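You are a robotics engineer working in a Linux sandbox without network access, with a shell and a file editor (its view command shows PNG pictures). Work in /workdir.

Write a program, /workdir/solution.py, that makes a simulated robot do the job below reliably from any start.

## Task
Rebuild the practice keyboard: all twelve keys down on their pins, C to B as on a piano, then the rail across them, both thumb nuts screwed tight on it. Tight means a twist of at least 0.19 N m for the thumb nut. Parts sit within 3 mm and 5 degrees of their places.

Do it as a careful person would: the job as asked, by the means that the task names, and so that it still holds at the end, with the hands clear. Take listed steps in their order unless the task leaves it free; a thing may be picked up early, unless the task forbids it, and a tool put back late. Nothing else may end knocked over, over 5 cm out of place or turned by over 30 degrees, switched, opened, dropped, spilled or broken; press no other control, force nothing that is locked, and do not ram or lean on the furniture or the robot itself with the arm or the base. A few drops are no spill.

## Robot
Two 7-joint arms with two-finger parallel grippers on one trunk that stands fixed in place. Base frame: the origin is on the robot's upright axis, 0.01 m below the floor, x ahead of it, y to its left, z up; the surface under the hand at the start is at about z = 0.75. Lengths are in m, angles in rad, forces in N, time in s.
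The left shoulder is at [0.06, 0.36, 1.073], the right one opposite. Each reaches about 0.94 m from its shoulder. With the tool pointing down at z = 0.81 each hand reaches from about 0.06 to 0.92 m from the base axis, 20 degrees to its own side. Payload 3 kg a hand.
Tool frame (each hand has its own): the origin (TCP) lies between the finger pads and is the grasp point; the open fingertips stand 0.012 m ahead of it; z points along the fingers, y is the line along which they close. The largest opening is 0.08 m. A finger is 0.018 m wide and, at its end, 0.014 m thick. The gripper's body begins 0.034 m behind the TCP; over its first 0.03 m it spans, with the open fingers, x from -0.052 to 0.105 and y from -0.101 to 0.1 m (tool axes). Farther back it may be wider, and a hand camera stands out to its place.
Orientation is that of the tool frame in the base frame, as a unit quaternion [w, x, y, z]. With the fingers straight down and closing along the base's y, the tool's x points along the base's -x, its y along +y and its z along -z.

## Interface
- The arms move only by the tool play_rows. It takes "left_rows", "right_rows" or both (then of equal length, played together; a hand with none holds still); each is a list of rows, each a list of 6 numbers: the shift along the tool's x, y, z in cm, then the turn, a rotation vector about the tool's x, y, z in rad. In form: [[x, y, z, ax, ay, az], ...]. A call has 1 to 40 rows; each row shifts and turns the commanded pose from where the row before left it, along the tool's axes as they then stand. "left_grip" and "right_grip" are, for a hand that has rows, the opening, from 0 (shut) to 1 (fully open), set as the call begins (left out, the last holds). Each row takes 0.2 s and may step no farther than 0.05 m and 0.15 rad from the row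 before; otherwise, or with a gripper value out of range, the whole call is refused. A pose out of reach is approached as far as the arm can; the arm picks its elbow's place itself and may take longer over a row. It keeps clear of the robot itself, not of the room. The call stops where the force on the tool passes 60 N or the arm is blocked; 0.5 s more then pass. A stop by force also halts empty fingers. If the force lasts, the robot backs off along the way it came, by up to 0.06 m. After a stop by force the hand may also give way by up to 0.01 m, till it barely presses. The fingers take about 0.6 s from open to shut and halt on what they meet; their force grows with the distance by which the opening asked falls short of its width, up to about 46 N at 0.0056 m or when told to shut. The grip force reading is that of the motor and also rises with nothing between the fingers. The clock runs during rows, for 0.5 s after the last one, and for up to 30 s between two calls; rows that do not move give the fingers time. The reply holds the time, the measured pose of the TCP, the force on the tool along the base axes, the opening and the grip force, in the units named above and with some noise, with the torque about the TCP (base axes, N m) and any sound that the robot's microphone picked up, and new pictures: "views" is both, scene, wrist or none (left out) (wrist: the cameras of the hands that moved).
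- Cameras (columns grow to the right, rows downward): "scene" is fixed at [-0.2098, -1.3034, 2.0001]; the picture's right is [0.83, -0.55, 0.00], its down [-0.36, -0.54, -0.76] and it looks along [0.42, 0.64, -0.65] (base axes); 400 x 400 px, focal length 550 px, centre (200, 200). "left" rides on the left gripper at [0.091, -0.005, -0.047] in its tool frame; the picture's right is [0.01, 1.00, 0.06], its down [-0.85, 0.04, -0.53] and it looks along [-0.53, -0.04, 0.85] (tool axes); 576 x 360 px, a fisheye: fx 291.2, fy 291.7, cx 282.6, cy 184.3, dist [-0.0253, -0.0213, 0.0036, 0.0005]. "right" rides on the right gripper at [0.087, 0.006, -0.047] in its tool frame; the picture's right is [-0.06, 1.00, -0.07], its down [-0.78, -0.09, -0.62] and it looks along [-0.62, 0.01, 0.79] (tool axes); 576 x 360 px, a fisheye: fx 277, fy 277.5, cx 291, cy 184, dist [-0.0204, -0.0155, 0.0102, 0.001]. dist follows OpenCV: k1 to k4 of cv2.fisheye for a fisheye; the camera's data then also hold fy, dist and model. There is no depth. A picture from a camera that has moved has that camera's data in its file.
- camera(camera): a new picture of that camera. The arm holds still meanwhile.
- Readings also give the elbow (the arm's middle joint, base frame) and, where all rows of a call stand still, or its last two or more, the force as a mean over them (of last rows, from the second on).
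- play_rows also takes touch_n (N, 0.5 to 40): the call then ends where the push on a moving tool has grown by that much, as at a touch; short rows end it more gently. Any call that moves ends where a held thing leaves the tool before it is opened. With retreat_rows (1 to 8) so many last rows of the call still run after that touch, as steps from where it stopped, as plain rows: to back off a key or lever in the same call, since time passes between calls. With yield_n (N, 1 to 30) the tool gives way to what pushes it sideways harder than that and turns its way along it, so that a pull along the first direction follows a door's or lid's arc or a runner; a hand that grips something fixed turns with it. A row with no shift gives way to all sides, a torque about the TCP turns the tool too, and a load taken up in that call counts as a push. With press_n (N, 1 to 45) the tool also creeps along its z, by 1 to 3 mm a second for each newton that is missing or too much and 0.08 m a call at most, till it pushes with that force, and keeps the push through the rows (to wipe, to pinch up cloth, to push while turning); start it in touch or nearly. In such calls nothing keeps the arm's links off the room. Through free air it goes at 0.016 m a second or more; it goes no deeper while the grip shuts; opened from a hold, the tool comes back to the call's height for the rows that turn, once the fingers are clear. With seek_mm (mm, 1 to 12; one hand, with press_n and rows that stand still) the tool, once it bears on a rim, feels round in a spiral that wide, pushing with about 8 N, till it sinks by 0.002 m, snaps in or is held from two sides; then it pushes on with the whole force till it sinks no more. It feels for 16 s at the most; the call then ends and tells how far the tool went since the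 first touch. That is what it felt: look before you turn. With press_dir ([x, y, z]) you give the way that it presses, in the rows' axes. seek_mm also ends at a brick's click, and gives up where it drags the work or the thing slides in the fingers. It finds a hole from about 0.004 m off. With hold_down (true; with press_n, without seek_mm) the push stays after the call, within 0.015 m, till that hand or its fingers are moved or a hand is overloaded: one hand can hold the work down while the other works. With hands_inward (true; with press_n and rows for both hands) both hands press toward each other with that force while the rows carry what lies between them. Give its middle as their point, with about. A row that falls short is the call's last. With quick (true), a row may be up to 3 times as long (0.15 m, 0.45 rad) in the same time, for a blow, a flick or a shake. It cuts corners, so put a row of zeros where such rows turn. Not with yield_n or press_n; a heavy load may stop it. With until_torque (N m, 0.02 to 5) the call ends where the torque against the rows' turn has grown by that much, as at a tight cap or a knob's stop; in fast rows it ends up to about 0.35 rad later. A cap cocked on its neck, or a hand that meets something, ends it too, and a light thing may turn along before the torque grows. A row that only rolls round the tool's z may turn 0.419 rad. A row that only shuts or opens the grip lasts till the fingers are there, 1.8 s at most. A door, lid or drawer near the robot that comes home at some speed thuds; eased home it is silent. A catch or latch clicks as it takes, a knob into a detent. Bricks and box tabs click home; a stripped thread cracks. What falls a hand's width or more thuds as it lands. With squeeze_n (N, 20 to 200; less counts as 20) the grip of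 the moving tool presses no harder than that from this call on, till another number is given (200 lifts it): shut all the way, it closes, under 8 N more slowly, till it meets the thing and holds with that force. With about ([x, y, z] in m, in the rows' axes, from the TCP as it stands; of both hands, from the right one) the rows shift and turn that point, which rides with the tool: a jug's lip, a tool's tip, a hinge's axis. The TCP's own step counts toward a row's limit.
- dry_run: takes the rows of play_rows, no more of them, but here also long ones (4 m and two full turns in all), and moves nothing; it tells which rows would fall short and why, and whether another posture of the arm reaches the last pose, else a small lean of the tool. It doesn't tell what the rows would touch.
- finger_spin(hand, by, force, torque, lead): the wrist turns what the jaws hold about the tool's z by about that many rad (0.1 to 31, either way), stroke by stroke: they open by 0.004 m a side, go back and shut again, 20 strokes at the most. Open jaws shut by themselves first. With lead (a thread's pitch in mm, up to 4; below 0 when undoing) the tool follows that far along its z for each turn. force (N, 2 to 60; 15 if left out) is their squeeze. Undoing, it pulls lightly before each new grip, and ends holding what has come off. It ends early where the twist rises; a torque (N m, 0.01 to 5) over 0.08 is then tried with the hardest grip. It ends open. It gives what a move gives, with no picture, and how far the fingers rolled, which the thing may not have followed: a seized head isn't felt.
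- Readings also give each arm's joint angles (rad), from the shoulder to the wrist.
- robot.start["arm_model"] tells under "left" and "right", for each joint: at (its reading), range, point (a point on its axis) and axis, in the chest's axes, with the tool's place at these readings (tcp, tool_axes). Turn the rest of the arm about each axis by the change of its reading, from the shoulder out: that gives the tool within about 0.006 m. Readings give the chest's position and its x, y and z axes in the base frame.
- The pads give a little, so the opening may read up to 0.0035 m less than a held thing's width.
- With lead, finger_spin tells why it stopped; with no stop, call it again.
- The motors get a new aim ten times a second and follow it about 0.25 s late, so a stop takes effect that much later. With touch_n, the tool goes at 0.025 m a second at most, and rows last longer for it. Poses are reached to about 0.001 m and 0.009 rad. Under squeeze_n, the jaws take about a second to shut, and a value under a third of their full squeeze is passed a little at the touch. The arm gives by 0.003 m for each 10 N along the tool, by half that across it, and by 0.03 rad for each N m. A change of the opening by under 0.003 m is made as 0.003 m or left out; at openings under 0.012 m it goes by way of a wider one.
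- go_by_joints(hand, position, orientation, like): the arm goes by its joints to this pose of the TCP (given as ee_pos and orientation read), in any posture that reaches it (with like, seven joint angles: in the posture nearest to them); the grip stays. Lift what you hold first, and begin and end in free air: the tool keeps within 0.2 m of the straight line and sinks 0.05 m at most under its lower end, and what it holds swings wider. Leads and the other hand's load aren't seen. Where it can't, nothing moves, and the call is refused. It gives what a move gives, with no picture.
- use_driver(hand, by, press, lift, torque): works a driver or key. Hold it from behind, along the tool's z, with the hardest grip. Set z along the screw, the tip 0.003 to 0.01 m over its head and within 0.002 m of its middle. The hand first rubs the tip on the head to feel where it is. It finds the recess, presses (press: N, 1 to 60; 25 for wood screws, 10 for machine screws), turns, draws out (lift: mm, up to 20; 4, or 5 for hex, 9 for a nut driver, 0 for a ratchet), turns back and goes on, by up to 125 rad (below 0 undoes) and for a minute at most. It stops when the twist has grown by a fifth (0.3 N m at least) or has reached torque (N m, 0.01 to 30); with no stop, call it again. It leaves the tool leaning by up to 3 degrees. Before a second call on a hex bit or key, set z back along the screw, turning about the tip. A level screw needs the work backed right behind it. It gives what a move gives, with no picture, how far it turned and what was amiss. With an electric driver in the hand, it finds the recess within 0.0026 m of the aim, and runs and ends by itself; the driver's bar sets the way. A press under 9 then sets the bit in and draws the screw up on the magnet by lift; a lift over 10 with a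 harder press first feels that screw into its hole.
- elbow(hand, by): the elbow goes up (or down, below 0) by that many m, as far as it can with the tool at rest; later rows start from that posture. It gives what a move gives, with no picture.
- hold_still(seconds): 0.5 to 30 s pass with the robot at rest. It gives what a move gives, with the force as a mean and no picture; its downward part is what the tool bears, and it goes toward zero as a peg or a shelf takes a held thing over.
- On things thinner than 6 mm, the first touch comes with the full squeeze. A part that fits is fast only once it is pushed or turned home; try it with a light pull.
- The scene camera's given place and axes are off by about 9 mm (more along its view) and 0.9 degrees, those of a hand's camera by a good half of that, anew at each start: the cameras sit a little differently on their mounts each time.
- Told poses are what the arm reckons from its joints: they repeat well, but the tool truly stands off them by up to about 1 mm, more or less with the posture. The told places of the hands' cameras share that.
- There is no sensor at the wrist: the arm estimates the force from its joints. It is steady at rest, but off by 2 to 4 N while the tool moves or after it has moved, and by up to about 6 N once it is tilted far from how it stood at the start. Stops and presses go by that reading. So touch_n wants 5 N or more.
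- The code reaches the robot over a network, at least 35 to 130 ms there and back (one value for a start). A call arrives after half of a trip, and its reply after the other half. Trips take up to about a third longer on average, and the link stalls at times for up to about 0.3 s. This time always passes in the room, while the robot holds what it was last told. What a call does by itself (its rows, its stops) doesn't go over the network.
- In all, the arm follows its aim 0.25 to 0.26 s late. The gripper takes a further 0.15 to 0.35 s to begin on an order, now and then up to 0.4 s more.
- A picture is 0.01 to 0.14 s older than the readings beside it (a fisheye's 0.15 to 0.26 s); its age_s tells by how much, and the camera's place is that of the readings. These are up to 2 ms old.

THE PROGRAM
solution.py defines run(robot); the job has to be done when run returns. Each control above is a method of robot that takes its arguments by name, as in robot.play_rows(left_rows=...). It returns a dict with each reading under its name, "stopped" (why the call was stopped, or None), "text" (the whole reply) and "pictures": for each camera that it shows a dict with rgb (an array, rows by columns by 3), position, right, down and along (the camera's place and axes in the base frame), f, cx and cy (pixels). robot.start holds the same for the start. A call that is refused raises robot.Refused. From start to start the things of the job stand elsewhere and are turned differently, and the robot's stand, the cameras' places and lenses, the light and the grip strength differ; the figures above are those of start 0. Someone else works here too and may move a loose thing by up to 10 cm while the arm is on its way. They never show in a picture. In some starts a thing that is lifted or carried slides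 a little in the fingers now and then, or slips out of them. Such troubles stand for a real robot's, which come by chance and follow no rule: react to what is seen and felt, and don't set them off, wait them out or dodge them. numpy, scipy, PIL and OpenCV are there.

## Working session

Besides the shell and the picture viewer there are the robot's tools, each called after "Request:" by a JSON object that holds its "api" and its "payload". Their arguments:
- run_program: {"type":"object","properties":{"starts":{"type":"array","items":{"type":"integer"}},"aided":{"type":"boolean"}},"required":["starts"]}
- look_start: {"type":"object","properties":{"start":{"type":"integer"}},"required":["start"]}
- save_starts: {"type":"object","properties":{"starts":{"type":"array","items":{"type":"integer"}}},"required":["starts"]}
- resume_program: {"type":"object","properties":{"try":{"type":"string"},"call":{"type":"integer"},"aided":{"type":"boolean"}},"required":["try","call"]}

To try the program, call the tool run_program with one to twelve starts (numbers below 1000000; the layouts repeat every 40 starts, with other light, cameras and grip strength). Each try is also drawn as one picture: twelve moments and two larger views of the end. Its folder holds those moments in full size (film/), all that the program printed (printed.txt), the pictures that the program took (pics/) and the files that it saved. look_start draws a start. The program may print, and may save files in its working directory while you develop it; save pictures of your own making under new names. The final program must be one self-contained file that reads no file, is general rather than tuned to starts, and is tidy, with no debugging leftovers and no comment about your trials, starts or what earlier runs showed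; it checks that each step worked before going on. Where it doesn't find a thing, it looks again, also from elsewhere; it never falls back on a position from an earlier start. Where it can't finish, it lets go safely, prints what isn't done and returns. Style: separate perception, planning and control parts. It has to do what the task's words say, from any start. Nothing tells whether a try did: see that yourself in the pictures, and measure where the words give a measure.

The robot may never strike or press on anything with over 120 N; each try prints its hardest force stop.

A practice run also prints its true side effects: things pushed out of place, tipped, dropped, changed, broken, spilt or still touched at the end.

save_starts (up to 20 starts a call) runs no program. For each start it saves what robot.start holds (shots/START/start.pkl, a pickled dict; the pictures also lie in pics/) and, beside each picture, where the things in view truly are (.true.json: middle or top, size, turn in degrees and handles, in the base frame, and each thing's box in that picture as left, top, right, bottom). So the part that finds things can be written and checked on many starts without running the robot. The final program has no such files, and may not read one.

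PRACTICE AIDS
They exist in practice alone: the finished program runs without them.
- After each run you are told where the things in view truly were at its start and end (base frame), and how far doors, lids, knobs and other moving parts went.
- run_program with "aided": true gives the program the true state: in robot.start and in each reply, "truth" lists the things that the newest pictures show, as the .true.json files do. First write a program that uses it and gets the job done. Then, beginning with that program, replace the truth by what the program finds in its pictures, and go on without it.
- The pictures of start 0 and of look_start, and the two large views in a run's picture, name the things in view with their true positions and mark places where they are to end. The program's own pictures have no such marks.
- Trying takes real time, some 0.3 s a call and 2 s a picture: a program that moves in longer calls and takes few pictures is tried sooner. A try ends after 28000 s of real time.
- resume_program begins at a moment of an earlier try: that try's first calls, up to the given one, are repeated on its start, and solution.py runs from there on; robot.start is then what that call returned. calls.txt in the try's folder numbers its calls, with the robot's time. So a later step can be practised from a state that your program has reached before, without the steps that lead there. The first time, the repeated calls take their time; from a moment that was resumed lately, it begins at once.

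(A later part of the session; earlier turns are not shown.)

```bash
cd /workdir && cat src/g_control.py src/h_job.py
```

```text
# ======================================================================================
# Control: one arm
# ======================================================================================

STILL = [0.0] * 6
TOUCH = 9.0


class Arm:
    """Moves one hand by rows, and keeps track of the pose that it was last told."""

    def __init__(self, robot, hand):
        self.robot, self.hand = robot, hand
        self.reply = robot.start
        self.reach = Reach(robot.start, hand)
        self.mount = Placed()
        self.aim = self.tool
        camera = inverse(self.tool) @ self.view().told
        self.gaze = shift(*place(camera)) @ turn(y=np.arctan2(camera[0, 2], camera[2, 2]) + 0.12)

    def reading(self, name):
        return self.reply[f'{self.hand}_{name}']

    @property
    def tool(self):
        rotation = Rotation.from_quat(np.roll(self.reading('orientation'), -1)).as_matrix()
        return pose(1000 * np.array(self.reading('ee_pos')), rotation)

    @property
    def opening(self):
        return 1000 * self.reading('opening')

    def holds(self, part):
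        return -4.5 < self.opening - opening_for(part, 0) < 2.5

    def view(self):
        return View(self.reply['pictures'][self.hand], self.mount, self.tool, self.opening)

    def play(self, rows, opening=None, **options):
        """Plays rows; returns why they were stopped, or None."""
        if opening is not None:
            options[f'{self.hand}_grip'] = float(np.clip(opening / FULL_OPENING, 0, 1))
        for first in range(0, len(rows), 40):
            self.reply = self.robot.play_rows(**{f'{self.hand}_rows': rows[first:first + 40]}, **options)
            for row in rows[first:first + 40]:
                self.aim = self.aim @ shift(*10 * np.array(row[:3])) @ turn(*row[3:])
            if self.reply['stopped'] or 'press_n' in options or 'now the measured' in self.reply['text']:
                self.aim = self.tool
                break
        return self.reply['stopped']

    def skill(self, name, **options):
        """Runs one of the robot's own routines with this hand; returns why it stopped, or None."""
        self.reply = getattr(self.robot, name)(hand=self.hand, **options)
        self.aim = self.tool
        return self.reply['stopped']

    def rows_to(self, target, step):
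        """Rows along a straight line, turning the way round that the last joint allows."""
        start, end = (np.r_[place(tool), yaw_and_lean(tool)[1], self.reach.unwrapped_yaw(tool)]
                      for tool in (self.aim, target))
        way = end - start
        count = int(np.ceil(max(length(way[:3]) / step, (length(way[3:6]) + abs(way[6])) / 0.14, 1)))
        rows, last = [], self.aim
        for state in np.linspace(start, end, count + 1)[1:]:
            tool = shift(*state[:3]) @ turn(*state[3:6]) @ turn(z=state[6]) @ FINGERS_DOWN
            change, last = inverse(last) @ tool, tool
            rows.append(np.r_[place(change) / 10, turn_vector(change)].tolist())
        return rows

    def move(self, target, step=40.0, **options):
        """Goes through free air."""
        stopped = self.play(self.rows_to(target, step), **options)
        if stopped or length(place(self.tool) - place(target)) > 12:
            raise Setback(stopped.split(';')[0] if stopped else f'a pose was out of the {self.hand} hand\'s reach')

    def creep(self, target, touch=TOUCH):
        """Goes slowly, making up for how the tool stands off its aim; tells whether it met something."""
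        aim = target @ inverse(self.tool) @ self.aim
        return bool(self.play(self.rows_to(aim, 5.0), touch_n=touch))

    def home_in(self, target, tolerance=0.5):
        """Trims the measured pose toward a target close by."""
        for _ in range(4):
            error = inverse(target) @ self.tool
            if length((place(self.tool) - place(target))[:2]) < tolerance and abs(heading(error)) < tolerance / 120:
                break
            self.move(target @ inverse(self.tool) @ self.aim)
        log('  home', _, place(self.tool) - place(target), 1e3 * turn_vector(inverse(target) @ self.tool))  #dbg

    def set_fingers(self, opening):
        self.play([STILL], opening)

    def look(self):
        self.play([STILL], views='wrist')
        return self.view()

    def within_reach(self, tool):
        """This pose, drawn toward the shoulder as far as is needed to reach it."""
        inward = unit((self.reach.shoulder - place(tool)) * (1, 1, 0))
        while self.reach.spare_length(tool) < 15:
            tool = shift(*5 * inward) @ tool
        return tool

    def viewpoint(self, point, distance, yaw, slant):
        """The tool pose from which the camera looks at a point, slanting this far from straight down."""
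        gaze = shift(*point) @ turn(z=yaw) @ turn(y=-slant) @ shift(z=distance) @ FINGERS_DOWN
        return self.within_reach(gaze @ inverse(self.gaze))

    def centre_wrist(self):
        """Rolls the tool till the last joint stands in the middle of its range."""
        roll = self.reach.roll_middle - self.reach.roll_sign * self.reading('joint angles')[6]
        self.play([[0, 0, 0, 0, 0, float(roll) / 12]] * 12)

    def raise_elbow(self):
        if abs(self.reading('joint angles')[2]) > 0.5:
            self.skill('elbow', by=0.15)


# ======================================================================================
# Control: the job
# ======================================================================================

NUT_LEAD = 1.0
NUT_TORQUE = 0.28
MOST_STEPS = 70
MOST_SETBACKS_IN_A_ROW = 7


def nearer_hand(point):
    return 'left' if point[1] > 0 else 'right'


@dataclass
class Held:
    """A part in a hand, with its pose in the tool's axes and the pose that it was taken from."""
    arm: Arm
    part: Body
    in_tool: np.ndarray
    origin: np.ndarray

    def tool_for(self, part_pose):
        return part_pose @ inverse(self.in_tool)

    def carried(self):
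        return self.part.moved_to(self.arm.tool @ self.in_tool)


class Job:
    """Looks, plans and moves, one part at a time, and checks each step."""

    def __init__(self, robot):
        self.refusal = robot.Refused
        self.arms = {hand: Arm(robot, hand) for hand in SIDES}
        self.bench = Bench()
        self.planner = Planner(self.bench, {hand: arm.reach for hand, arm in self.arms.items()})
        self.parked = set()
        self.tight = set()
        self.held = None
        self.work_spot = None
        self.setbacks = 0
        self.searches = 0

    # ---- getting about

    def rise(self, arm):
        """Lifts a hand straight up to the height at which it clears everything."""
        height = self.bench.table + TRAVEL_HEIGHT
        if arm.aim[2, 3] < height - 3:
            arm.move(at_height(arm.aim, height), step=14)

    def park(self, arm):
        if arm.hand not in self.parked:
            self.rise(arm)
            arm.move(shift(350, 560 * SIDES[arm.hand], self.bench.table + 300) @ FINGERS_DOWN)
            arm.raise_elbow()
            self.parked.add(arm.hand)

    def use(self, hand):
        """Gives one arm the bench, with the other out of its way."""
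        for arm in self.arms.values():
            if arm.hand != hand:
                self.park(arm)
        self.parked.discard(hand)
        self.rise(self.arms[hand])
        return self.arms[hand]

    def travel(self, arm, tool, **options):
        self.rise(arm)
        arm.move(at_height(tool, self.bench.table + TRAVEL_HEIGHT), **options)
        arm.raise_elbow()

    # ---- looking

    def look_at(self, point, distance, yaw, slant, hand=None):
        arm = self.use(hand or nearer_hand(point))
        tool = arm.viewpoint(point, distance, yaw, slant)
        arm.move(at_height(tool, max(tool[2, 3], self.bench.table + TRAVEL_HEIGHT)),
                 opening=None if self.held else FULL_OPENING)
        return arm.look()

    def survey_views(self, hand, rounds):
        """Pictures of this hand's half of the table, from other places in each round."""
        views = []
        for column, y in enumerate(np.array([560, 330, 100]) + 50 * (rounds % 2)):
            for x, slant in [(450, 0.0), (620, 0.15), (790, 0.4)][::(-1) ** (column + 1)]:
                point = (x - 40 * (rounds % 2), y * SIDES[hand], self.bench.table)
                views.append(self.look_at(point, 330 - 25 * (rounds % 3), 0.4 * ((rounds + 1) % 3 - 1), slant, hand))
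        return views

    def frame_views(self, hand, felts):
        """Close pictures of the frame with the hand turned and tilted in many ways."""
        views = []
        for yaw, slant, distance in ((0.9, 0.5, 170), (0, 0.0, 200), (0, 0.55, 170), (-1.1, 0.4, 170),
                                     (-2.1, 0.1, 200), (-3.0, 0.5, 170)):
            reach = self.arms[hand].reach
            yaw = reach.azimuth(felts.pose) + yaw * SIDES[hand]
            views.append(self.look_at(felts.point(z=25), distance, yaw, slant, hand))
        return views

    def get_bearings(self, rounds):
        """Finds the frame, tunes the cameras on it and finds the parts."""
        views = [view for hand in SIDES for view in self.survey_views(hand, rounds)]
        felts = next(filter(None, (detect_frame(view, self.bench.table) for view in reversed(views))), None)
        if not felts:
            raise Setback('the frame was not found')
        close = [view for hand in reversed(SIDES) for view in self.frame_views(hand, felts)]
        if not self.bench.calibrate(felts, views + close):
            raise Setback('the pictures of the frame do not agree')
        self.bench.likeness = portrait(close[1], felts)
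        self.bench.find_parts(views)
        self.bench.map_free_table(views)

    def overview(self, hand, first_slant=0.45):
        """Looks at the frame across the keys and finds it, also if it was moved."""
        bench = self.bench
        for distance, yaw, slant in ((240, -1.5 * SIDES[hand], first_slant), (330, 0.4, 0.2), (290, -0.4, 0.2)):
            view = self.look_at(bench.frame.point(0, -10, 46), distance, yaw, slant, hand)
            if bench.refind_frame(view, self.held and self.held.carried()):
                bench.likeness = bench.likeness if self.held else portrait(view, bench.frame)
                return view
        raise Setback('the frame was not recognised')

    def look_around(self, point):
        """Looks for missing parts near a point."""
        spot = np.append(point[:2], self.bench.table)
        self.bench.review([self.look_at(spot + (x, y, 0), 310, yaw, 0.25, nearer_hand(spot))
                           for x, y, yaw in ((-50, 70, 0.3), (60, 0, 0), (-50, -70, -0.3))], thorough=True)

    def search(self):
        """Looks over the whole table for missing parts."""
        self.searches += 1
        for hand in SIDES:
            if self.bench.missing():
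                self.bench.review(self.survey_views(hand, self.searches), thorough=self.searches > 1)

    def read_keys(self):
        """Takes closer looks at white keys till their letters are beyond doubt."""
        for yaw in (0.0, 0.5, -0.5):
            for key in self.bench.name_keys():
                self.bench.read_letters([self.look_at(key.point(0, LETTER_Y, KEY_TOP), 185, yaw, 0.3)])
        self.bench.name_keys()

    # ---- handling

    def failed_grip(self, move, why):
        self.planner.failed_grips.append(move.part.pose @ move.grip)
        return Setback(why)

    def rake_in(self, rake):
        """Draws a far bar nearer with the fingertips."""
        arm = self.use(rake.hand)
        before = rake.part.point()
        self.travel(arm, rake.start, opening=50)
        if self.bench.confirm(rake.part, [arm.look()]) is False:
            raise Setback('the part is not under the hand')
        start, end = (shift(*rake.part.point() - before) @ tool for tool in (rake.start, rake.end))
        arm.set_fingers(0)
        if arm.creep(start) and arm.tool[2, 3] > start[2, 3] + 6:
            raise Setback('the fingers met something behind the part')
        arm.creep(end, touch=12)
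        self.bench.loose.remove(rake.part)
        self.look_around(before)

    def pick_up(self, move):
        """Takes a part after a last look at it; returns the move as it stands after that look."""
        arm, part = self.use(move.hand), move.part
        self.travel(arm, part.pose @ move.grip, opening=50)
        self.bench.follow_loose([arm.look()])
        move = self.planner.refined(move) if part in self.bench.loose else None
        if not move:
            raise Setback('things do not lie as they did')
        self.travel(arm, part.pose @ move.grip, opening=opening_for(part, move.play))
        if arm.creep(shift(z=28) @ part.pose @ move.grip):
            raise self.failed_grip(move, 'the hand met something above the part')
        if self.bench.confirm(part, [arm.look()]) is False:
            raise Setback('the part is not under the hand')
        tool = part.pose @ move.grip
        arm.home_in(shift(z=28) @ tool, 0.5 if move.play < 3 else 0.9)
        if arm.creep(tool) and arm.tool[2, 3] > tool[2, 3] + 2:
            raise self.failed_grip(move, 'the hand met something beside the part')
        arm.set_fingers(0)
        if not arm.holds(part):
            arm.set_fingers(max(arm.opening + 4, opening_for(part, move.play)))
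            raise self.failed_grip(move, 'the fingers did not close on the part')
        x, _, z = place(inverse(arm.tool) @ tool)
        self.bench.loose.remove(part)
        self.held = Held(arm, part, shift(x, 0, z) @ inverse(move.grip), part.pose)
        self.rise(arm)
        return move

    def let_go(self, play):
        held, self.held = self.held, None
        held.arm.set_fingers(opening_for(held.part, play))

    def lay_down(self, goal):
        arm, part = self.held.arm, self.held.part
        self.travel(arm, self.held.tool_for(goal))
        arm.creep(shift(z=16) @ self.held.tool_for(goal))
        arm.creep(self.held.tool_for(goal), touch=6)
        self.let_go(5)
        part.pose = goal
        self.bench.loose.append(part)
        self.rise(arm)

    def put_back(self):
        """Frees the hand: lays its part where it came from or, failing that, on whatever lies below."""
        held = self.held
        if held and not held.arm.holds(held.part):
            self.work_spot, self.held = held.carried().point(), None
        elif held:
            goal = held.origin if self.setbacks < 4 else at_height(held.carried().pose, self.bench.table)
            self.work_spot = place(goal)
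            self.lay_down(goal)

    def line_up(self, on_frame, height):
        """Holds the part this high over its seat and sees where both truly are; returns the seat's pose."""
        held, bench, arm = self.held, self.bench, self.held.arm
        for _ in range(2):
            if arm.creep(shift(z=height) @ held.tool_for(bench.frame.pose @ on_frame)):
                arm.move(shift(z=8) @ arm.aim)
            view, part = arm.look(), held.carried()
            if not arm.holds(part) or not locate_held(view, part):
                raise Setback('the part does not sit in the fingers as it did')
            held.in_tool = inverse(arm.tool) @ part.pose
            if bench.follow_frame([view], part):
                return bench.frame.pose @ on_frame
            self.overview(arm.hand)
            self.travel(arm, held.tool_for(bench.frame.pose @ on_frame))
        raise Setback('the frame is not under the part')

    def feel_for_pegs(self, seated, tips, release):
        """Lowers the held part; where it lands on the pegs' tips, lifts it and tries again close by."""
        arm, part = self.held.arm, self.held.part
        tries, depth = {'nut': (12, 3.5), 'rail': (6, 8)}.get(part.kind, (4, 10))
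        for k in range(tries):
            target = shift(*transform(turn(z=2.4 * k), (0.62 * np.sqrt(k), 0, 0))) @ seated
            arm.creep(shift(z=tips + 2.5) @ target)
            arm.home_in(shift(z=tips + 2.5) @ target)
            arm.creep(shift(z=release) @ target, touch=7)
            log('  down', round(arm.tool[2, 3] - seated[2, 3], 1), 'of', round(release, 1), 'tips', round(tips, 1), place(inverse(seated) @ arm.tool)[:2], 'PECK' * (k > 0))  #dbg
            if not arm.holds(part):
                raise Setback('the part slipped out of the fingers')
            if arm.tool[2, 3] < seated[2, 3] + tips - depth:
                return True
        return False

    def thread_on(self, move):
        """Brings the held part onto its pins or studs and lets go of it."""
        held, seat, part = self.held, move.seat, move.part
        on_frame = inverse(self.bench.frame.pose) @ move.goal
        tips = (seat.peg_tip - seat.position[2]) * part.scale
        self.travel(held.arm, held.tool_for(move.goal))
        for _ in range(3):
            move.goal = self.line_up(on_frame, tips + 14)
            release = self.planner.release_height(part, inverse(held.in_tool), move.goal, seat)
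            release = seat.highest_release * part.scale if release is None else release
            if self.feel_for_pegs(held.tool_for(move.goal), tips, release):
                self.let_go(3)
                self.bench.fitted[seat] = part
                return
        raise self.failed_grip(move, f'{seat.name} would not go on')

    def resting_height(self, move, slant):
        views = [self.use(move.hand).look(), self.overview(move.hand, slant)]
        return self.bench.height_over_seat(move.seat, views)

    def check_seat(self, move):
        """Sees that a part went all the way down; if that is in doubt, presses on it and looks again."""
        self.work_spot = place(move.goal)
        if self.resting_height(move, 0.45) < move.seat.highest_rest - 1.3:
            return
        arm = self.use(move.hand)
        log('  PRESS')  #dbg
        self.travel(arm, move.goal @ move.grip, opening=0)
        arm.creep(shift(z=8) @ move.goal @ move.grip, touch=7)
        if self.resting_height(move, 0.3) > move.seat.highest_rest:
            del self.bench.fitted[move.seat]
            raise Setback(f'{move.seat.name} is not down in its place')

    def snug(self, arm, nut):
        """Turns a nut on in small steps with the hardest grip; tells whether it bears the torque."""
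        idle = arm.reading('wrist_torque')[2]
        arm.set_fingers(0)
        twists = [0.0] * 5
        while arm.holds(nut) and len(twists) < 20 and np.mean(twists[-5:]) < NUT_TORQUE:
            arm.play([[0, 0, 0, 0, 0, 0.02]] * 2)
            twists.append(arm.reading('wrist_torque')[2] - idle)
        log('  snug', idle, np.array(twists[5:]))  #dbg
        arm.set_fingers(opening_for(nut, 7))
        return np.mean(twists[-5:]) >= NUT_TORQUE

    def tighten(self, seat):
        """Spins a nut down its stud till it sits on the rail and bears the torque."""
        bench, nut = self.bench, self.bench.fitted[seat]
        hand, grip = self.planner.spinning_grip(seat)
        arm, resisted = self.use(hand), False
        self.travel(arm, bench.seat_pose(seat) @ grip, opening=opening_for(nut, 7))
        view = arm.look()
        for _ in range(8):
            if not bench.follow_frame([view]) or arm.creep(bench.seat_pose(seat) @ grip):
                raise Setback(f'the fingers did not get round {seat.name}')
            arm.home_in(bench.seat_pose(seat) @ grip)
            if bench.height_over_seat(seat, [view]) < (2.7 if resisted else 1.2) and self.snug(arm, nut):
                self.tight.add(seat)
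                return
            resisted = arm.skill('finger_spin', by=30.0, lead=NUT_LEAD, torque=NUT_TORQUE)
            log('  spin', resisted, place(arm.tool) - place(bench.seat_pose(seat)), arm.reply['fingers rolled'])  #dbg
            arm.centre_wrist()
            arm.move(shift(z=15) @ bench.seat_pose(seat) @ grip)
            view = arm.look()
        del bench.fitted[seat]
        raise Setback(f'{seat.name} did not get tight')

    # ---- the whole job

    def step(self):
        """Does the next thing that is needed; after a setback, it first sees how things stand."""
        bench = self.bench
        if not bench.frame:
            self.get_bearings(self.setbacks)
        elif self.setbacks:
            self.put_back()
            spot = bench.frame.point() if self.work_spot is None else self.work_spot
            self.overview(nearer_hand(spot))
            self.look_around(spot)
        for seat in set(NUT_SEATS) & set(bench.fitted) - self.tight:
            self.tighten(seat)
            return
        if bench.missing():
            self.search()
        self.read_keys()
        move = self.planner.next_move()
        if not move:
            raise Setback(f'not found: {", ".join(bench.missing())}' if bench.missing() else 'no part can be taken')
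        self.work_spot = move.part.point()
        if isinstance(move, Rake):
            log('RAKE', move.hand, move.part.kind, place(move.start), place(move.end))  #dbg
            self.rake_in(move)
            return
        log('MOVE', move.hand, move.part.kind, move.seat and move.seat.name, place(move.grip), np.r_[yaw_and_lean(move.grip)], move.play, round(move.cost, 1))  #dbg
        move = self.pick_up(move)
        if move.seat:
            self.thread_on(move)
            self.check_seat(move)
        else:
            self.lay_down(move.goal)

    def attempt(self, action, *arguments):
        try:
            action(*arguments)
            self.setbacks = 0
        except (Setback, self.refusal) as trouble:
            print('Setback:', trouble)
            log('SETBACK', trouble)  #dbg
            self.setbacks += 1

    def undone(self):
        return ([f'{seat.name} is not on' for stage in STAGES for seat in stage if seat not in self.bench.fitted]
                + [f'{seat.name} is not tight' for seat in NUT_SEATS if seat not in self.tight])

    def run(self):
        for _ in range(MOST_STEPS):
            if self.undone() and self.setbacks < MOST_SETBACKS_IN_A_ROW:
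                self.attempt(self.step)
        self.attempt(self.put_back)
        for arm in self.arms.values():
            self.attempt(self.park, arm)
        print('Not done: ' + '; '.join(self.undone()) if self.undone() else 'The keyboard is rebuilt.')


def run(robot):
    Job(robot).run()
```

```bash
cd /workdir && cat src/a_geometry.py src/b_shapes.py src/e_bench.py
```

```text
"""Rebuilds the practice keyboard: twelve keys on their pins, then the rail, then both thumb nuts.

Lengths are in millimetres, angles in radians and forces in newtons; a pose is a 4 x 4 matrix.
"""
import itertools
from dataclasses import dataclass, field

import cv2
import numpy as np
from scipy.ndimage import gaussian_filter1d
from scipy.optimize import linear_sum_assignment
from scipy.spatial.transform import Rotation

SIDES = {'left': 1, 'right': -1}
FULL_OPENING = 80.0


class Setback(Exception):
    """A step did not work; the job goes on after a fresh look."""


# ======================================================================================
# Geometry
# ======================================================================================

UP = np.array([0.0, 0.0, 1.0])
FINGERS_DOWN = np.diag([-1.0, 1.0, -1.0, 1.0])


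def pose(position=(0, 0, 0), rotation=np.eye(3)):
    matrix = np.eye(4)
    matrix[:3, :3], matrix[:3, 3] = rotation, position
    return matrix


def shift(x=0.0, y=0.0, z=0.0):
    return pose((x, y, z))


def turn(x=0.0, y=0.0, z=0.0):
    return pose(rotation=Rotation.from_rotvec([x, y, z]).as_matrix())


def turn_vector(matrix):
    return Rotation.from_matrix(matrix[:3, :3]).as_rotvec()


def inverse(matrix):
    return np.linalg.inv(matrix)


def transform(matrix, points):
    return np.asarray(points, float) @ matrix[:3, :3].T + matrix[:3, 3]


def place(matrix):
    return matrix[:3, 3]


def heading(matrix):
    return np.arctan2(matrix[1, 0], matrix[0, 0])


def at_height(matrix, z):
    return shift(z=z - matrix[2, 3]) @ matrix


def wrap(angle):
    return (angle + np.pi) % (2 * np.pi) - np.pi


def length(vectors):
    return np.linalg.norm(vectors, axis=-1)


def unit(vectors):
    return vectors / (length(vectors)[..., None] + 1e-12)


def box(xs, ys, zs):
    """A box, as the matrix that maps the cube from -1 to 1 onto it."""
    limits = np.array([xs, ys, zs], float)
    return pose(limits.mean(1), np.diag(np.ptp(limits, axis=1) / 2))


def grown(boxes, margin):
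    boxes = boxes.copy()
    boxes[:, :3, :3] *= 1 + margin / np.linalg.norm(boxes[:, :3, :3], axis=1, keepdims=True)
    return boxes


def joined(groups):
    return np.concatenate([np.zeros((0, 4, 4)), *groups])


def gap(first, second):
    """A lower bound on the distance between two groups of boxes; below zero where they overlap."""
    def along_faces(a, b):
        half = np.linalg.norm(a[:, :3, :3], axis=1)
        normals = (a[:, :3, :3] / half[:, None]).transpose(0, 2, 1)
        apart = abs(np.einsum('nij,nmj->nmi', normals, b[None, :, :3, 3] - a[:, None, :3, 3]))
        return (apart - half[:, None] - abs(normals[:, None] @ b[None, :, :3, :3]).sum(-1)).max(-1)

    return np.maximum(along_faces(first, second), along_faces(second, first).T).min(initial=np.inf)


def hidden(eye, points, boxes):
    """Tells for each point whether a box stands between it and the eye."""
    covered = np.zeros(len(points), bool)
    last = 1 - 2.0 / length(points - eye)
    for into_box in inverse(boxes):
        start = transform(into_box, eye)[:, None]
        way = into_box[:3, :3] @ (points - eye).T + 1e-9
        low, high = (-1 - start) / way, (1 - start) / way
        enter, leave = np.minimum(low, high).max(0), np.maximum(low, high).min(0)
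        covered |= (enter < leave) & (enter < last) & (leave > 0)
    return covered


# ======================================================================================
# Shapes, at nominal size. Own axes: x to the player's right, y to the back, z up.
# ======================================================================================

KEY_ORDER = ['C', 'black', 'D', 'black', 'E', 'F', 'black', 'G', 'black', 'A', 'black', 'B']
HEAD_OFFSETS = {'C': 4.74, 'D': 0.0, 'E': -4.74, 'F': 5.1, 'G': 1.7, 'A': -1.7, 'B': -5.1}
LETTERS = list(HEAD_OFFSETS)
LETTER_Y = -130.0
WHITE_PITCH = 23.75
PIN_XS = WHITE_PITCH * np.r_[np.arange(0.5, 5) * 3 / 5 - 3.5, np.arange(0.5, 7) * 4 / 7 - 0.5]
BALANCE_Y, PIN_SPAN, PIN_TIP = 16.7, 90.6, 59.5
STUD_X, STUD_Y, STUD_TIP = 97.0, -3.45, 77.0
FELT_Y, FELT_SPAN = -90.1, 200.7
KEY_BED, RAIL_BED, NUT_BED = 30.0, 49.0, 63.0
KEY_HALF, KEY_TOP, KEY_TAIL = 6.33, 16.0, 115.1

# How the colour changes across an edge, going inward: weights of red, green and blue.
ANY, GREENER, BLUER = (0, 0, 0), (-1, 1, 0), (-0.3, 0, 1)
LIGHTER, DARKER = (0, 0.65, 0.35), (0, -1, 0)

# The letters on the white keys, one character per square millimetre.
GLYPHS = """
............. ............. ............. ++++++++++++. ............. ............. .............
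............. ............. +###++++++... +####+++++#+. ............. ............. ++++++++.....
...++++++##+. +##+++++++... +###.....++.. .+###.....++. ...+++++++... ....+##+..... +####++##+...
..###.....++. +##+...+##+.. .##+.....+... .+###.....++. .+##+....++.. ....####..... .+##+..+###..
.+##......++. .##+....###.. +##+......... .+###........ .##+......+.. ....++##+.... .+##+...###..
.##+......... +##+....+##+. +##+......... .+###........ +##.......... ...++.###.... .+##+...###..
+##+......... +##+....+##+. +###...++.... .+###....+... ###.......... ...+..+##.... .+##+..+##+..
+##+......... +##+....+##+. +###+++#+.... .+###+..++... ##+.......... ..++..+##+... .+##+++##+...
+##+......... +##+....+##+. .###...++.... .+###+++#+... ##+.....+++.. ..++...###... .+##++++##+..
+##+......... +##+....+##+. .###......... .+###...++... ###.....+##+. ..#++++###+.. .+##+...+##+.
+##+......... .##+....+##+. +##+......... .+##+....+... +##.....+##.. .++....+##+.. .+##+....###.
.###.......+. .##+....+##.. .##+......+.. .+##+........ .##+....+##.. .+......###.. .+##+....###.
.+##+.....++. .##+...+##+.. +##+......+.. .+###........ ..##+...+##.. ++......+##+. .+##+....###.
..+##++..+++. +##++++++.... +###++++++#.. .+###........ ...+++++++... ++......+###. .+##+...+##+.
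....+++++++.. ............. ++++++++++... +####++...... ............. +........++.. ++#+++++++...
"""


class Shape:
    """Boxes that fill a thing, and sample points on the edges that show it in a picture."""

    def __init__(self, width=0.0, height=0.0):
        self.width, self.height = width, height
        self.boxes = np.zeros((0, 4, 4))
        self.edges = np.zeros((0, 5, 3))
        self.radii = np.zeros(0)

    def add_box(self, xs, ys, zs):
        self.boxes = joined([self.boxes, [box(xs, ys, zs)]])

    def add_edge(self, start, end, inward, facing, tone, count, radius=0.0):
        """An edge that shows from the side it is facing; with a radius, one outline of a rod."""
        along = unit(np.subtract(end, start))
        points = np.linspace(start, end, count + 2)[1:-1]
        rows = [[point, along, inward, facing, tone] for point in points]
        self.edges = np.concatenate([self.edges, np.reshape(rows, (-1, 5, 3))])
        self.radii = np.append(self.radii, [radius] * count)

    def add_rectangle(self, xs, ys, z, tone, counts, facing=lambda inward: UP):
        """A level outline, with so many points on its front, right, back and left side."""
        corners = np.array([(xs[i], ys[j], z) for i, j in ((0, 0), (1, 0), (1, 1), (0, 1))])
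        for start, end, count in zip(corners, np.roll(corners, -1, 0), counts):
            inward = np.cross(UP, unit(end - start))
            self.add_edge(start, end, inward, facing(inward), tone, count)

    def add_circle(self, centre, radius, tone, count, facing=lambda inward: UP):
        for angle in np.linspace(0, 2 * np.pi, count, endpoint=False):
            inward = np.array([np.cos(angle), np.sin(angle), 0])
            point, along = centre - radius * inward, np.cross(UP, inward)
            self.add_edge(point - along, point + along, inward, facing(inward), tone, 1)

    def add_rod(self, x, y, zs, radius, tone, count):
        for side in (-radius, radius):
            self.add_edge((x, y, zs[0]), (x, y, zs[1]), UP, UP, tone, count, side)


def felt_shape():
    """The frame's two green felts: their far edges show at their top, their near ones at their foot."""
    shape = Shape()
    for ys, top, foot, counts in (((-120.06, -60.12), 21.7, 20.2, (24, 10) * 2),
                                  ((97.84, 123.34), 30.05, 27.9, (30, 6) * 2)):
        shape.add_rectangle((-83.55, 83.55), ys, top, GREENER, counts, lambda inward: inward + 0.3 * UP)
        shape.add_rectangle((-83.55, 83.55), ys, foot, GREENER, counts, lambda inward: -inward)
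    return shape


def frame_shape():
    shape = felt_shape()
    shape.add_box((-108.5, 108.5), (-144.5, 143.2), (0, 17.5))
    shape.add_box((-86, 86), (-144.5, -134), (17, 40))
    shape.add_box((-86, 86), (10.7, 22.7), (17, 27))
    shape.add_box((-84.7, 84.7), (95.4, 125.8), (17, 27))
    shape.add_rectangle((-108.3, 108.3), (25, 142.9), 17, ANY, (0, 14, 24, 14), lambda inward: inward)
    shape.add_rectangle((-86, 86), (12.75, 20.61), 28.74, DARKER, (30, 0) * 2)
    shape.add_rectangle((-86, 86), (10.7, 22.66), 19.75, LIGHTER, (24, 0) * 2, lambda inward: -inward)
    shape.add_rectangle((-84.67, 84.67), (95.35, 125.83), 19.75, LIGHTER, (24, 6) * 2, lambda inward: -inward)
    for side in (-1, 1):
        x = side * STUD_X
        shape.add_box((side * 86, side * 108.5), (-143, 17), (17, 49))
        shape.add_box((x - 2.5, x + 2.5), (STUD_Y - 2.5, STUD_Y + 2.5), (49, STUD_TIP))
        shape.add_rod(x, STUD_Y, (52, 74), 3.1, BLUER, 8)
    for x, (y, tip) in itertools.product(PIN_XS, ((BALANCE_Y, PIN_TIP), (BALANCE_Y + PIN_SPAN, 55))):
        shape.add_box((x - 1.5, x + 1.5), (y - 1.5, y + 1.5), (27, tip))
        shape.add_rod(x, y, (27, tip), 1.45, ANY, 3)
    return shape


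def key_shape(kind):
    """A key with its origin under the balance hole; 'white' stands for one whose letter is unread."""
    shape = Shape(2 * KEY_HALF, KEY_TOP)
    stem = (-KEY_HALF, KEY_HALF)
    shape.add_box(stem, (-101.5, KEY_TAIL), (0, KEY_TOP))
    for y, half in ((0, 2.78), (PIN_SPAN, 3.26)):
        shape.add_rectangle((-2.04, 2.04), (y - half, y + half), KEY_TOP, DARKER, (2, 1) * 2)
    if kind == 'black':
        shape.add_box((-4.7, 4.7), (-96, -34.5), (KEY_TOP, 27))
        shape.add_rectangle(stem, (-30, KEY_TAIL), KEY_TOP, LIGHTER, (0, 20, 3, 20))
        shape.add_rectangle(stem, (-101.5, -34.5), KEY_TOP, DARKER, (0, 0, 3, 0), lambda inward: -inward)
        shape.add_rectangle((-4.5, 4.5), (-96, -34.5), 27, DARKER, (0, 8, 3, 8), lambda inward: inward)
        return shape
    shape.add_rectangle(stem, (-102.7, KEY_TAIL), KEY_TOP, LIGHTER, (0, 28, 3, 28))
    shape.add_rectangle(stem, (-147.4, -28.25), KEY_TOP, BLUER, (3, 0, 3, 0))
    if kind == 'white':
        shape.add_box((-16.5, 16.5), (-147.4, -102.7), (0, KEY_TOP))
    else:
        head = (HEAD_OFFSETS[kind] - 11.38, HEAD_OFFSETS[kind] + 11.38)
        shape.add_box(head, (-147.4, -102.7), (0, KEY_TOP))
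        shape.add_rectangle(head, (-147.4, -102.7), KEY_TOP, LIGHTER, (0, 6) * 2)
    return shape


def rail_shape():
    shape = Shape(22.0, 14.0)
    shape.add_box((-108.5, 108.5), (-11, 11), (0, 14))
    shape.add_rectangle((-108.5, 108.5), (-11, 11), 14, ANY, (28, 5) * 2)
    for side in (-1, 1):
        shape.add_circle((side * STUD_X, 0, 14), 3.3, DARKER, 10)
    return shape


def nut_shape():
    shape = Shape(25.3, 16.0)
    shape.add_box((-12.2, 12.2), (-4, 4), (0, 16))
    shape.boxes = np.array([turn(z=angle) @ shape.boxes[0] for angle in np.arange(4) * np.pi / 4])
    shape.add_circle((0, 0, 16), 3.0, DARKER, 12)
    shape.add_circle((0, 0, 16), 12.3, ANY, 24)
    return shape


def gripper_boxes(opening):
    """The fingers, the palm, the wrist and the cameras, in the tool's axes."""
    fingers = [box((-half, half), (side * opening / 2, side * (opening / 2 + thickness)), zs)
               for side in (-1, 1)
               for half, thickness, zs in ((9.5, 14.5, (-2, 12.5)), (10, 21, (-16, -2)), (11, 28, (-34, -16)))]
    return np.array(fingers + [box((-23, 23), (-102, 102), (-60, -34)), box((-32, 32), (-104, 104), (-105, -60)),
                               box((-45, 45), (-45, 45), (-170, -105)), box((-53, 0), (-18, 18), (-83, -44)),
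                               box((0, 112), (-32, 32), (-120, -34))])


SHAPES = {kind: key_shape(kind) for kind in LETTERS + ['white', 'black']}
SHAPES.update(rail=rail_shape(), nut=nut_shape(), frame=frame_shape(), felts=felt_shape())


@dataclass(eq=False)
class Placed:
    """Something whose pose and size a fit may adjust."""
    pose: np.ndarray = field(default_factory=pose)
    scale: float = 1.0


@dataclass(eq=False)
class Body(Placed):
    """The frame or a part; `reading` sums up how well each letter matched on a white key."""
    kind: str = 'frame'
    reading: np.ndarray = field(default_factory=lambda: np.zeros(len(LETTERS)))

    @property
    def shape(self):
        return SHAPES[self.kind]

    @property
    def family(self):
        return 'white' if self.kind in LETTERS else self.kind

    @property
    def matrix(self):
        return self.pose @ np.diag([self.scale] * 3 + [1.0])

    @property
    def boxes(self):
        return self.matrix @ self.shape.boxes

    def point(self, x=0.0, y=0.0, z=0.0):
        return transform(self.matrix, (x, y, z))

    def moved_to(self, new_pose):
        return Body(new_pose, self.scale, self.kind)


# ======================================================================================
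# Perception: what is known of the bench
# ======================================================================================

@dataclass(frozen=True)
class Seat:
    """Where a part belongs on the frame, from how high above that it may be let go, and how high it may rest."""
    name: str
    kind: str
    position: tuple
    peg_tip: float
    highest_release: float
    highest_rest: float = 4


KEY_SEATS = [Seat(f'key {k + 1} ({kind})', kind, (PIN_XS[k], BALANCE_Y, KEY_BED), PIN_TIP, 15.5)
             for k, kind in enumerate(KEY_ORDER)]
RAIL_SEATS = [Seat('the rail', 'rail', (0, STUD_Y, RAIL_BED), STUD_TIP, 14)]
NUT_SEATS = [Seat(f'the {name} thumb nut', 'nut', (-side * STUD_X, STUD_Y, NUT_BED), STUD_TIP, 0, 10)
             for name, side in SIDES.items()]
STAGES = [KEY_SEATS, RAIL_SEATS, NUT_SEATS]

NOMINAL_TABLE = 745.0
WOBBLE = even_slack(0.3, 0.001)
SEATED = slack(0.4, 0.7, 0.3, 0.002, 0.01, 0.007)


class Bench:
    """The table's height, the frame, the parts that lie loose and those that are fitted."""

    def __init__(self):
        self.table = NOMINAL_TABLE
        self.frame = None
        self.likeness = None
        self.loose = []
        self.fitted = {}
        self.free_table = np.zeros((0, 2))

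    def bodies(self, *without):
        return [body for body in [self.frame, *self.fitted.values(), *self.loose] if body not in without]

    def obstacles(self, *without):
        return joined(body.boxes for body in self.bodies(*without))

    def seat_pose(self, seat):
        return self.frame.pose @ shift(*np.array(seat.position) * self.frame.scale)

    def open_seats(self):
        """The empty seats of the first stage that is not complete."""
        for stage in STAGES:
            seats = [seat for seat in stage if seat not in self.fitted]
            if seats:
                return seats
        return []

    def missing(self):
        """The families of the parts that are neither fitted nor known to lie somewhere."""
        wanted = [Body(kind=seat.kind).family for stage in STAGES for seat in stage if seat not in self.fitted]
        for part in self.loose:
            wanted.remove(part.family)
        return wanted

    def calibrate(self, felts, views):
        """Fits the frame's pose and size, the table's height and the cameras' mounts together."""
        views = views_of(views, felts)
        slacks = {felts: slack(20, 20, 15, about_z=0.1, scale=0.06)}
        for view in views:
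            slacks.update({view.mount: even_slack(6, 0.012), view.wobble: WOBBLE})
        fit = Fit(views, [felts], slacks)
        fit.run(25, 15, 8, 4)
        felts.kind = 'frame'
        traces = fit.run(2, 1, 1)
        log('calibrated', place(felts.pose), felts.scale, np.array([support([t], felts)[0] for t in traces]))  #dbg
        agreed = support(traces, felts)[0] > 0.65
        if agreed:
            self.frame, self.table = felts, felts.pose[2, 3]
        else:
            for view in views:
                view.mount.pose = pose()
        return agreed

    def find_parts(self, views, lift=0):
        """Adds those of the missing parts that the views show about this high above the table."""
        for part in detect_parts(views, self.table, lift, self.frame.scale, self.bodies()):
            log('  found', lift, part.kind, place(part.pose), round(part.merit, 2))  #dbg
            if part.family in self.missing() and length(part.point() - self.frame.point()) < 750:
                self.loose.append(part)
        self.read_letters(views)

    def review(self, views, thorough):
        """Checks the loose parts and looks for missing ones; if thorough, also on their pegs and on other things."""
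        self.follow_loose(views)
        self.find_parts(views)
        if not thorough:
            return
        for seat in self.open_seats():
            part = Body(self.seat_pose(seat), self.frame.scale, seat.kind)
            if part.family in self.missing() and self.height_over_seat(seat, views, 0.7) < seat.highest_rest:
                self.fitted[seat] = part
        for lift in (18, 45):
            if self.missing():
                self.find_parts(views, lift)

    def read_letters(self, views):
        for key in self.loose:
            if key.family == 'white':
                key.reading = key.reading + sum(read_letter(view, key, self.obstacles(key)) for view in views)

    def name_keys(self):
        """Gives the loose white keys the letters that fit best; returns the keys still in doubt."""
        keys = [part for part in self.loose if part.family == 'white']
        letters = [LETTERS.index(seat.kind) for seat in KEY_SEATS if seat.kind in LETTERS and seat not in self.fitted]
        scores = np.array([key.reading[letters] for key in keys]).reshape(len(keys), len(letters))
        rows, columns = linear_sum_assignment(scores, maximize=True)
        doubtful = []
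        for row, column in zip(rows, columns):
            keys[row].kind = LETTERS[letters[column]]
            otherwise = scores.copy()
            otherwise[row, column] = -100
            lead = scores[rows, columns].sum() - otherwise[linear_sum_assignment(otherwise, maximize=True)].sum()
            if lead < 0.15:
                doubtful.append(keys[row])
        return doubtful

    def confirm(self, part, views):
        """Refines a loose part's pose. True if the views bear it out, False if not, None if they do not show it."""
        trial = part.moved_to(part.pose)
        share, count = support(Fit(views, [trial], {trial: LYING}, self.bodies(part)).run(4, 2, 1), trial)
        log('  follow', part.kind, round(share, 2), count, place(trial.pose) - place(part.pose))  #dbg
        if count < 0.35 * len(part.shape.edges):
            return None
        if share > 0.65:
            part.pose = at_height(trial.pose, part.pose[2, 3])
        return bool(share > 0.65)

    def follow_loose(self, views):
        """Refines the loose parts that the views show, and forgets those that are no longer there."""
        for part in list(self.loose):
            witnesses = views_of(views, part)
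            if witnesses and self.confirm(part, witnesses) is False:
                self.loose.remove(part)

    def follow_frame(self, views, held=None, reach=4):
        """Fits the frame with all that is on it. Returns how well it fits; zero if it is not where it was."""
        before = self.frame.pose
        riders = list(self.fitted.values())
        slacks = {self.frame: slack(3, 3, 0.3, 0.001, 0.001, 0.02), **{part: SEATED for part in riders}}
        self.settle_frame(before)
        traces = Fit(views, list(slacks), slacks, self.loose + [held] * bool(held),
                     {part: self.frame for part in riders}).run(reach, reach / 2, reach / 4, 0.7)
        share, count = support(traces, self.frame, *riders)
        log('  frame', np.round([share, count, *support(traces, self.frame)], 2), place(inverse(before) @ self.frame.pose), 1e3 * turn_vector(inverse(before) @ self.frame.pose))  #dbg
        found = share > 0.55 and count > 40 and support(traces, self.frame)[0] > 0.35
        self.settle_frame(self.frame.pose if found else before)
        return share * found

    def refind_frame(self, view, held):
        """Follows the frame in a picture from above, also if it was moved; tells whether it was found."""
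        share = self.follow_frame([view], held)
        if share < 0.85:
            nearby = self.frame.pose
            self.settle_frame(recognise(view, self.likeness, nearby))
            if self.follow_frame([view], held, 9) and self.follow_frame([view], held) > share:
                return True
            self.settle_frame(nearby)
        return share > 0

    def height_over_seat(self, seat, views, least_share=0.5):
        """How far the higher end of a part stands above its seat; infinite if it is not seen on its pegs."""
        seated = Body(self.seat_pose(seat), self.frame.scale, seat.kind)
        freedom = {'nut': slack(0.3, 0.3, 2), 'rail': slack(0.4, 0.4, 2, 0.003, 0.02, 0.004)}.get(
            seat.kind, slack(0.4, 0.7, 2, 0.02, 0.01, 0.007))
        others, results = self.bodies(self.fitted.get(seat)), []
        for lift in (0, 4, 8, 13):
            trial = seated.moved_to(shift(z=lift) @ seated.pose)
            share, count = support(Fit(views, [trial], {trial: freedom}, others).run(2.5, 1.5, 0.7), trial)
            points = seated.shape.edges[:, 0]
            moved = transform(trial.matrix, points) - transform(seated.matrix, points)
            if share > least_share and count > 0.4 * len(points) and length(moved.mean(0)[:2]) < 2.5:
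                results.append((share - lift / 200, moved[:, 2].max()))
        log('  height', seat.name, np.array(results).ravel())  #dbg
        return max(results)[1] if results else np.inf

    def settle_frame(self, rough):
        """Sets the frame level on the table, with the fitted parts squarely in their seats."""
        self.frame.pose = shift(*place(rough)[:2], self.table) @ turn(z=heading(rough))
        for seat, part in self.fitted.items():
            part.pose = self.seat_pose(seat)

    def map_free_table(self, views):
        """Notes the spots between the things of the job where no other thing covers the table."""
        corners = np.concatenate([transform(solid, list(itertools.product((-1, 1), repeat=3)))
                                  for solid in self.obstacles()])[:, :2]
        hull = cv2.convexHull(corners.astype(np.float32))
        grid = itertools.product(*(np.arange(low, high, 15.0) for low, high in zip(corners.min(0), corners.max(0))))
        spots = np.array([(x, y, self.table) for x, y in grid if cv2.pointPolygonTest(hull, (x, y), False) > 0])
        votes = np.zeros(len(spots))
        for view in views:
            seen = view.shows(spots, [grown(self.obstacles(), 6)]) & (unit(view.eye - spots)[:, 2] > 0.7)
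            if seen.sum() > 50:
                shades = np.log(np.maximum(view.colours(view.project(spots[seen])[None])[0], 0) + 8)
                shades -= np.median(shades, 0)
                votes[seen] += np.where((np.ptp(shades, axis=1) < 0.3) & (abs(shades[:, 1]) < 0.4), 1, -1)
        self.free_table = spots[votes >= 0, :2]
```

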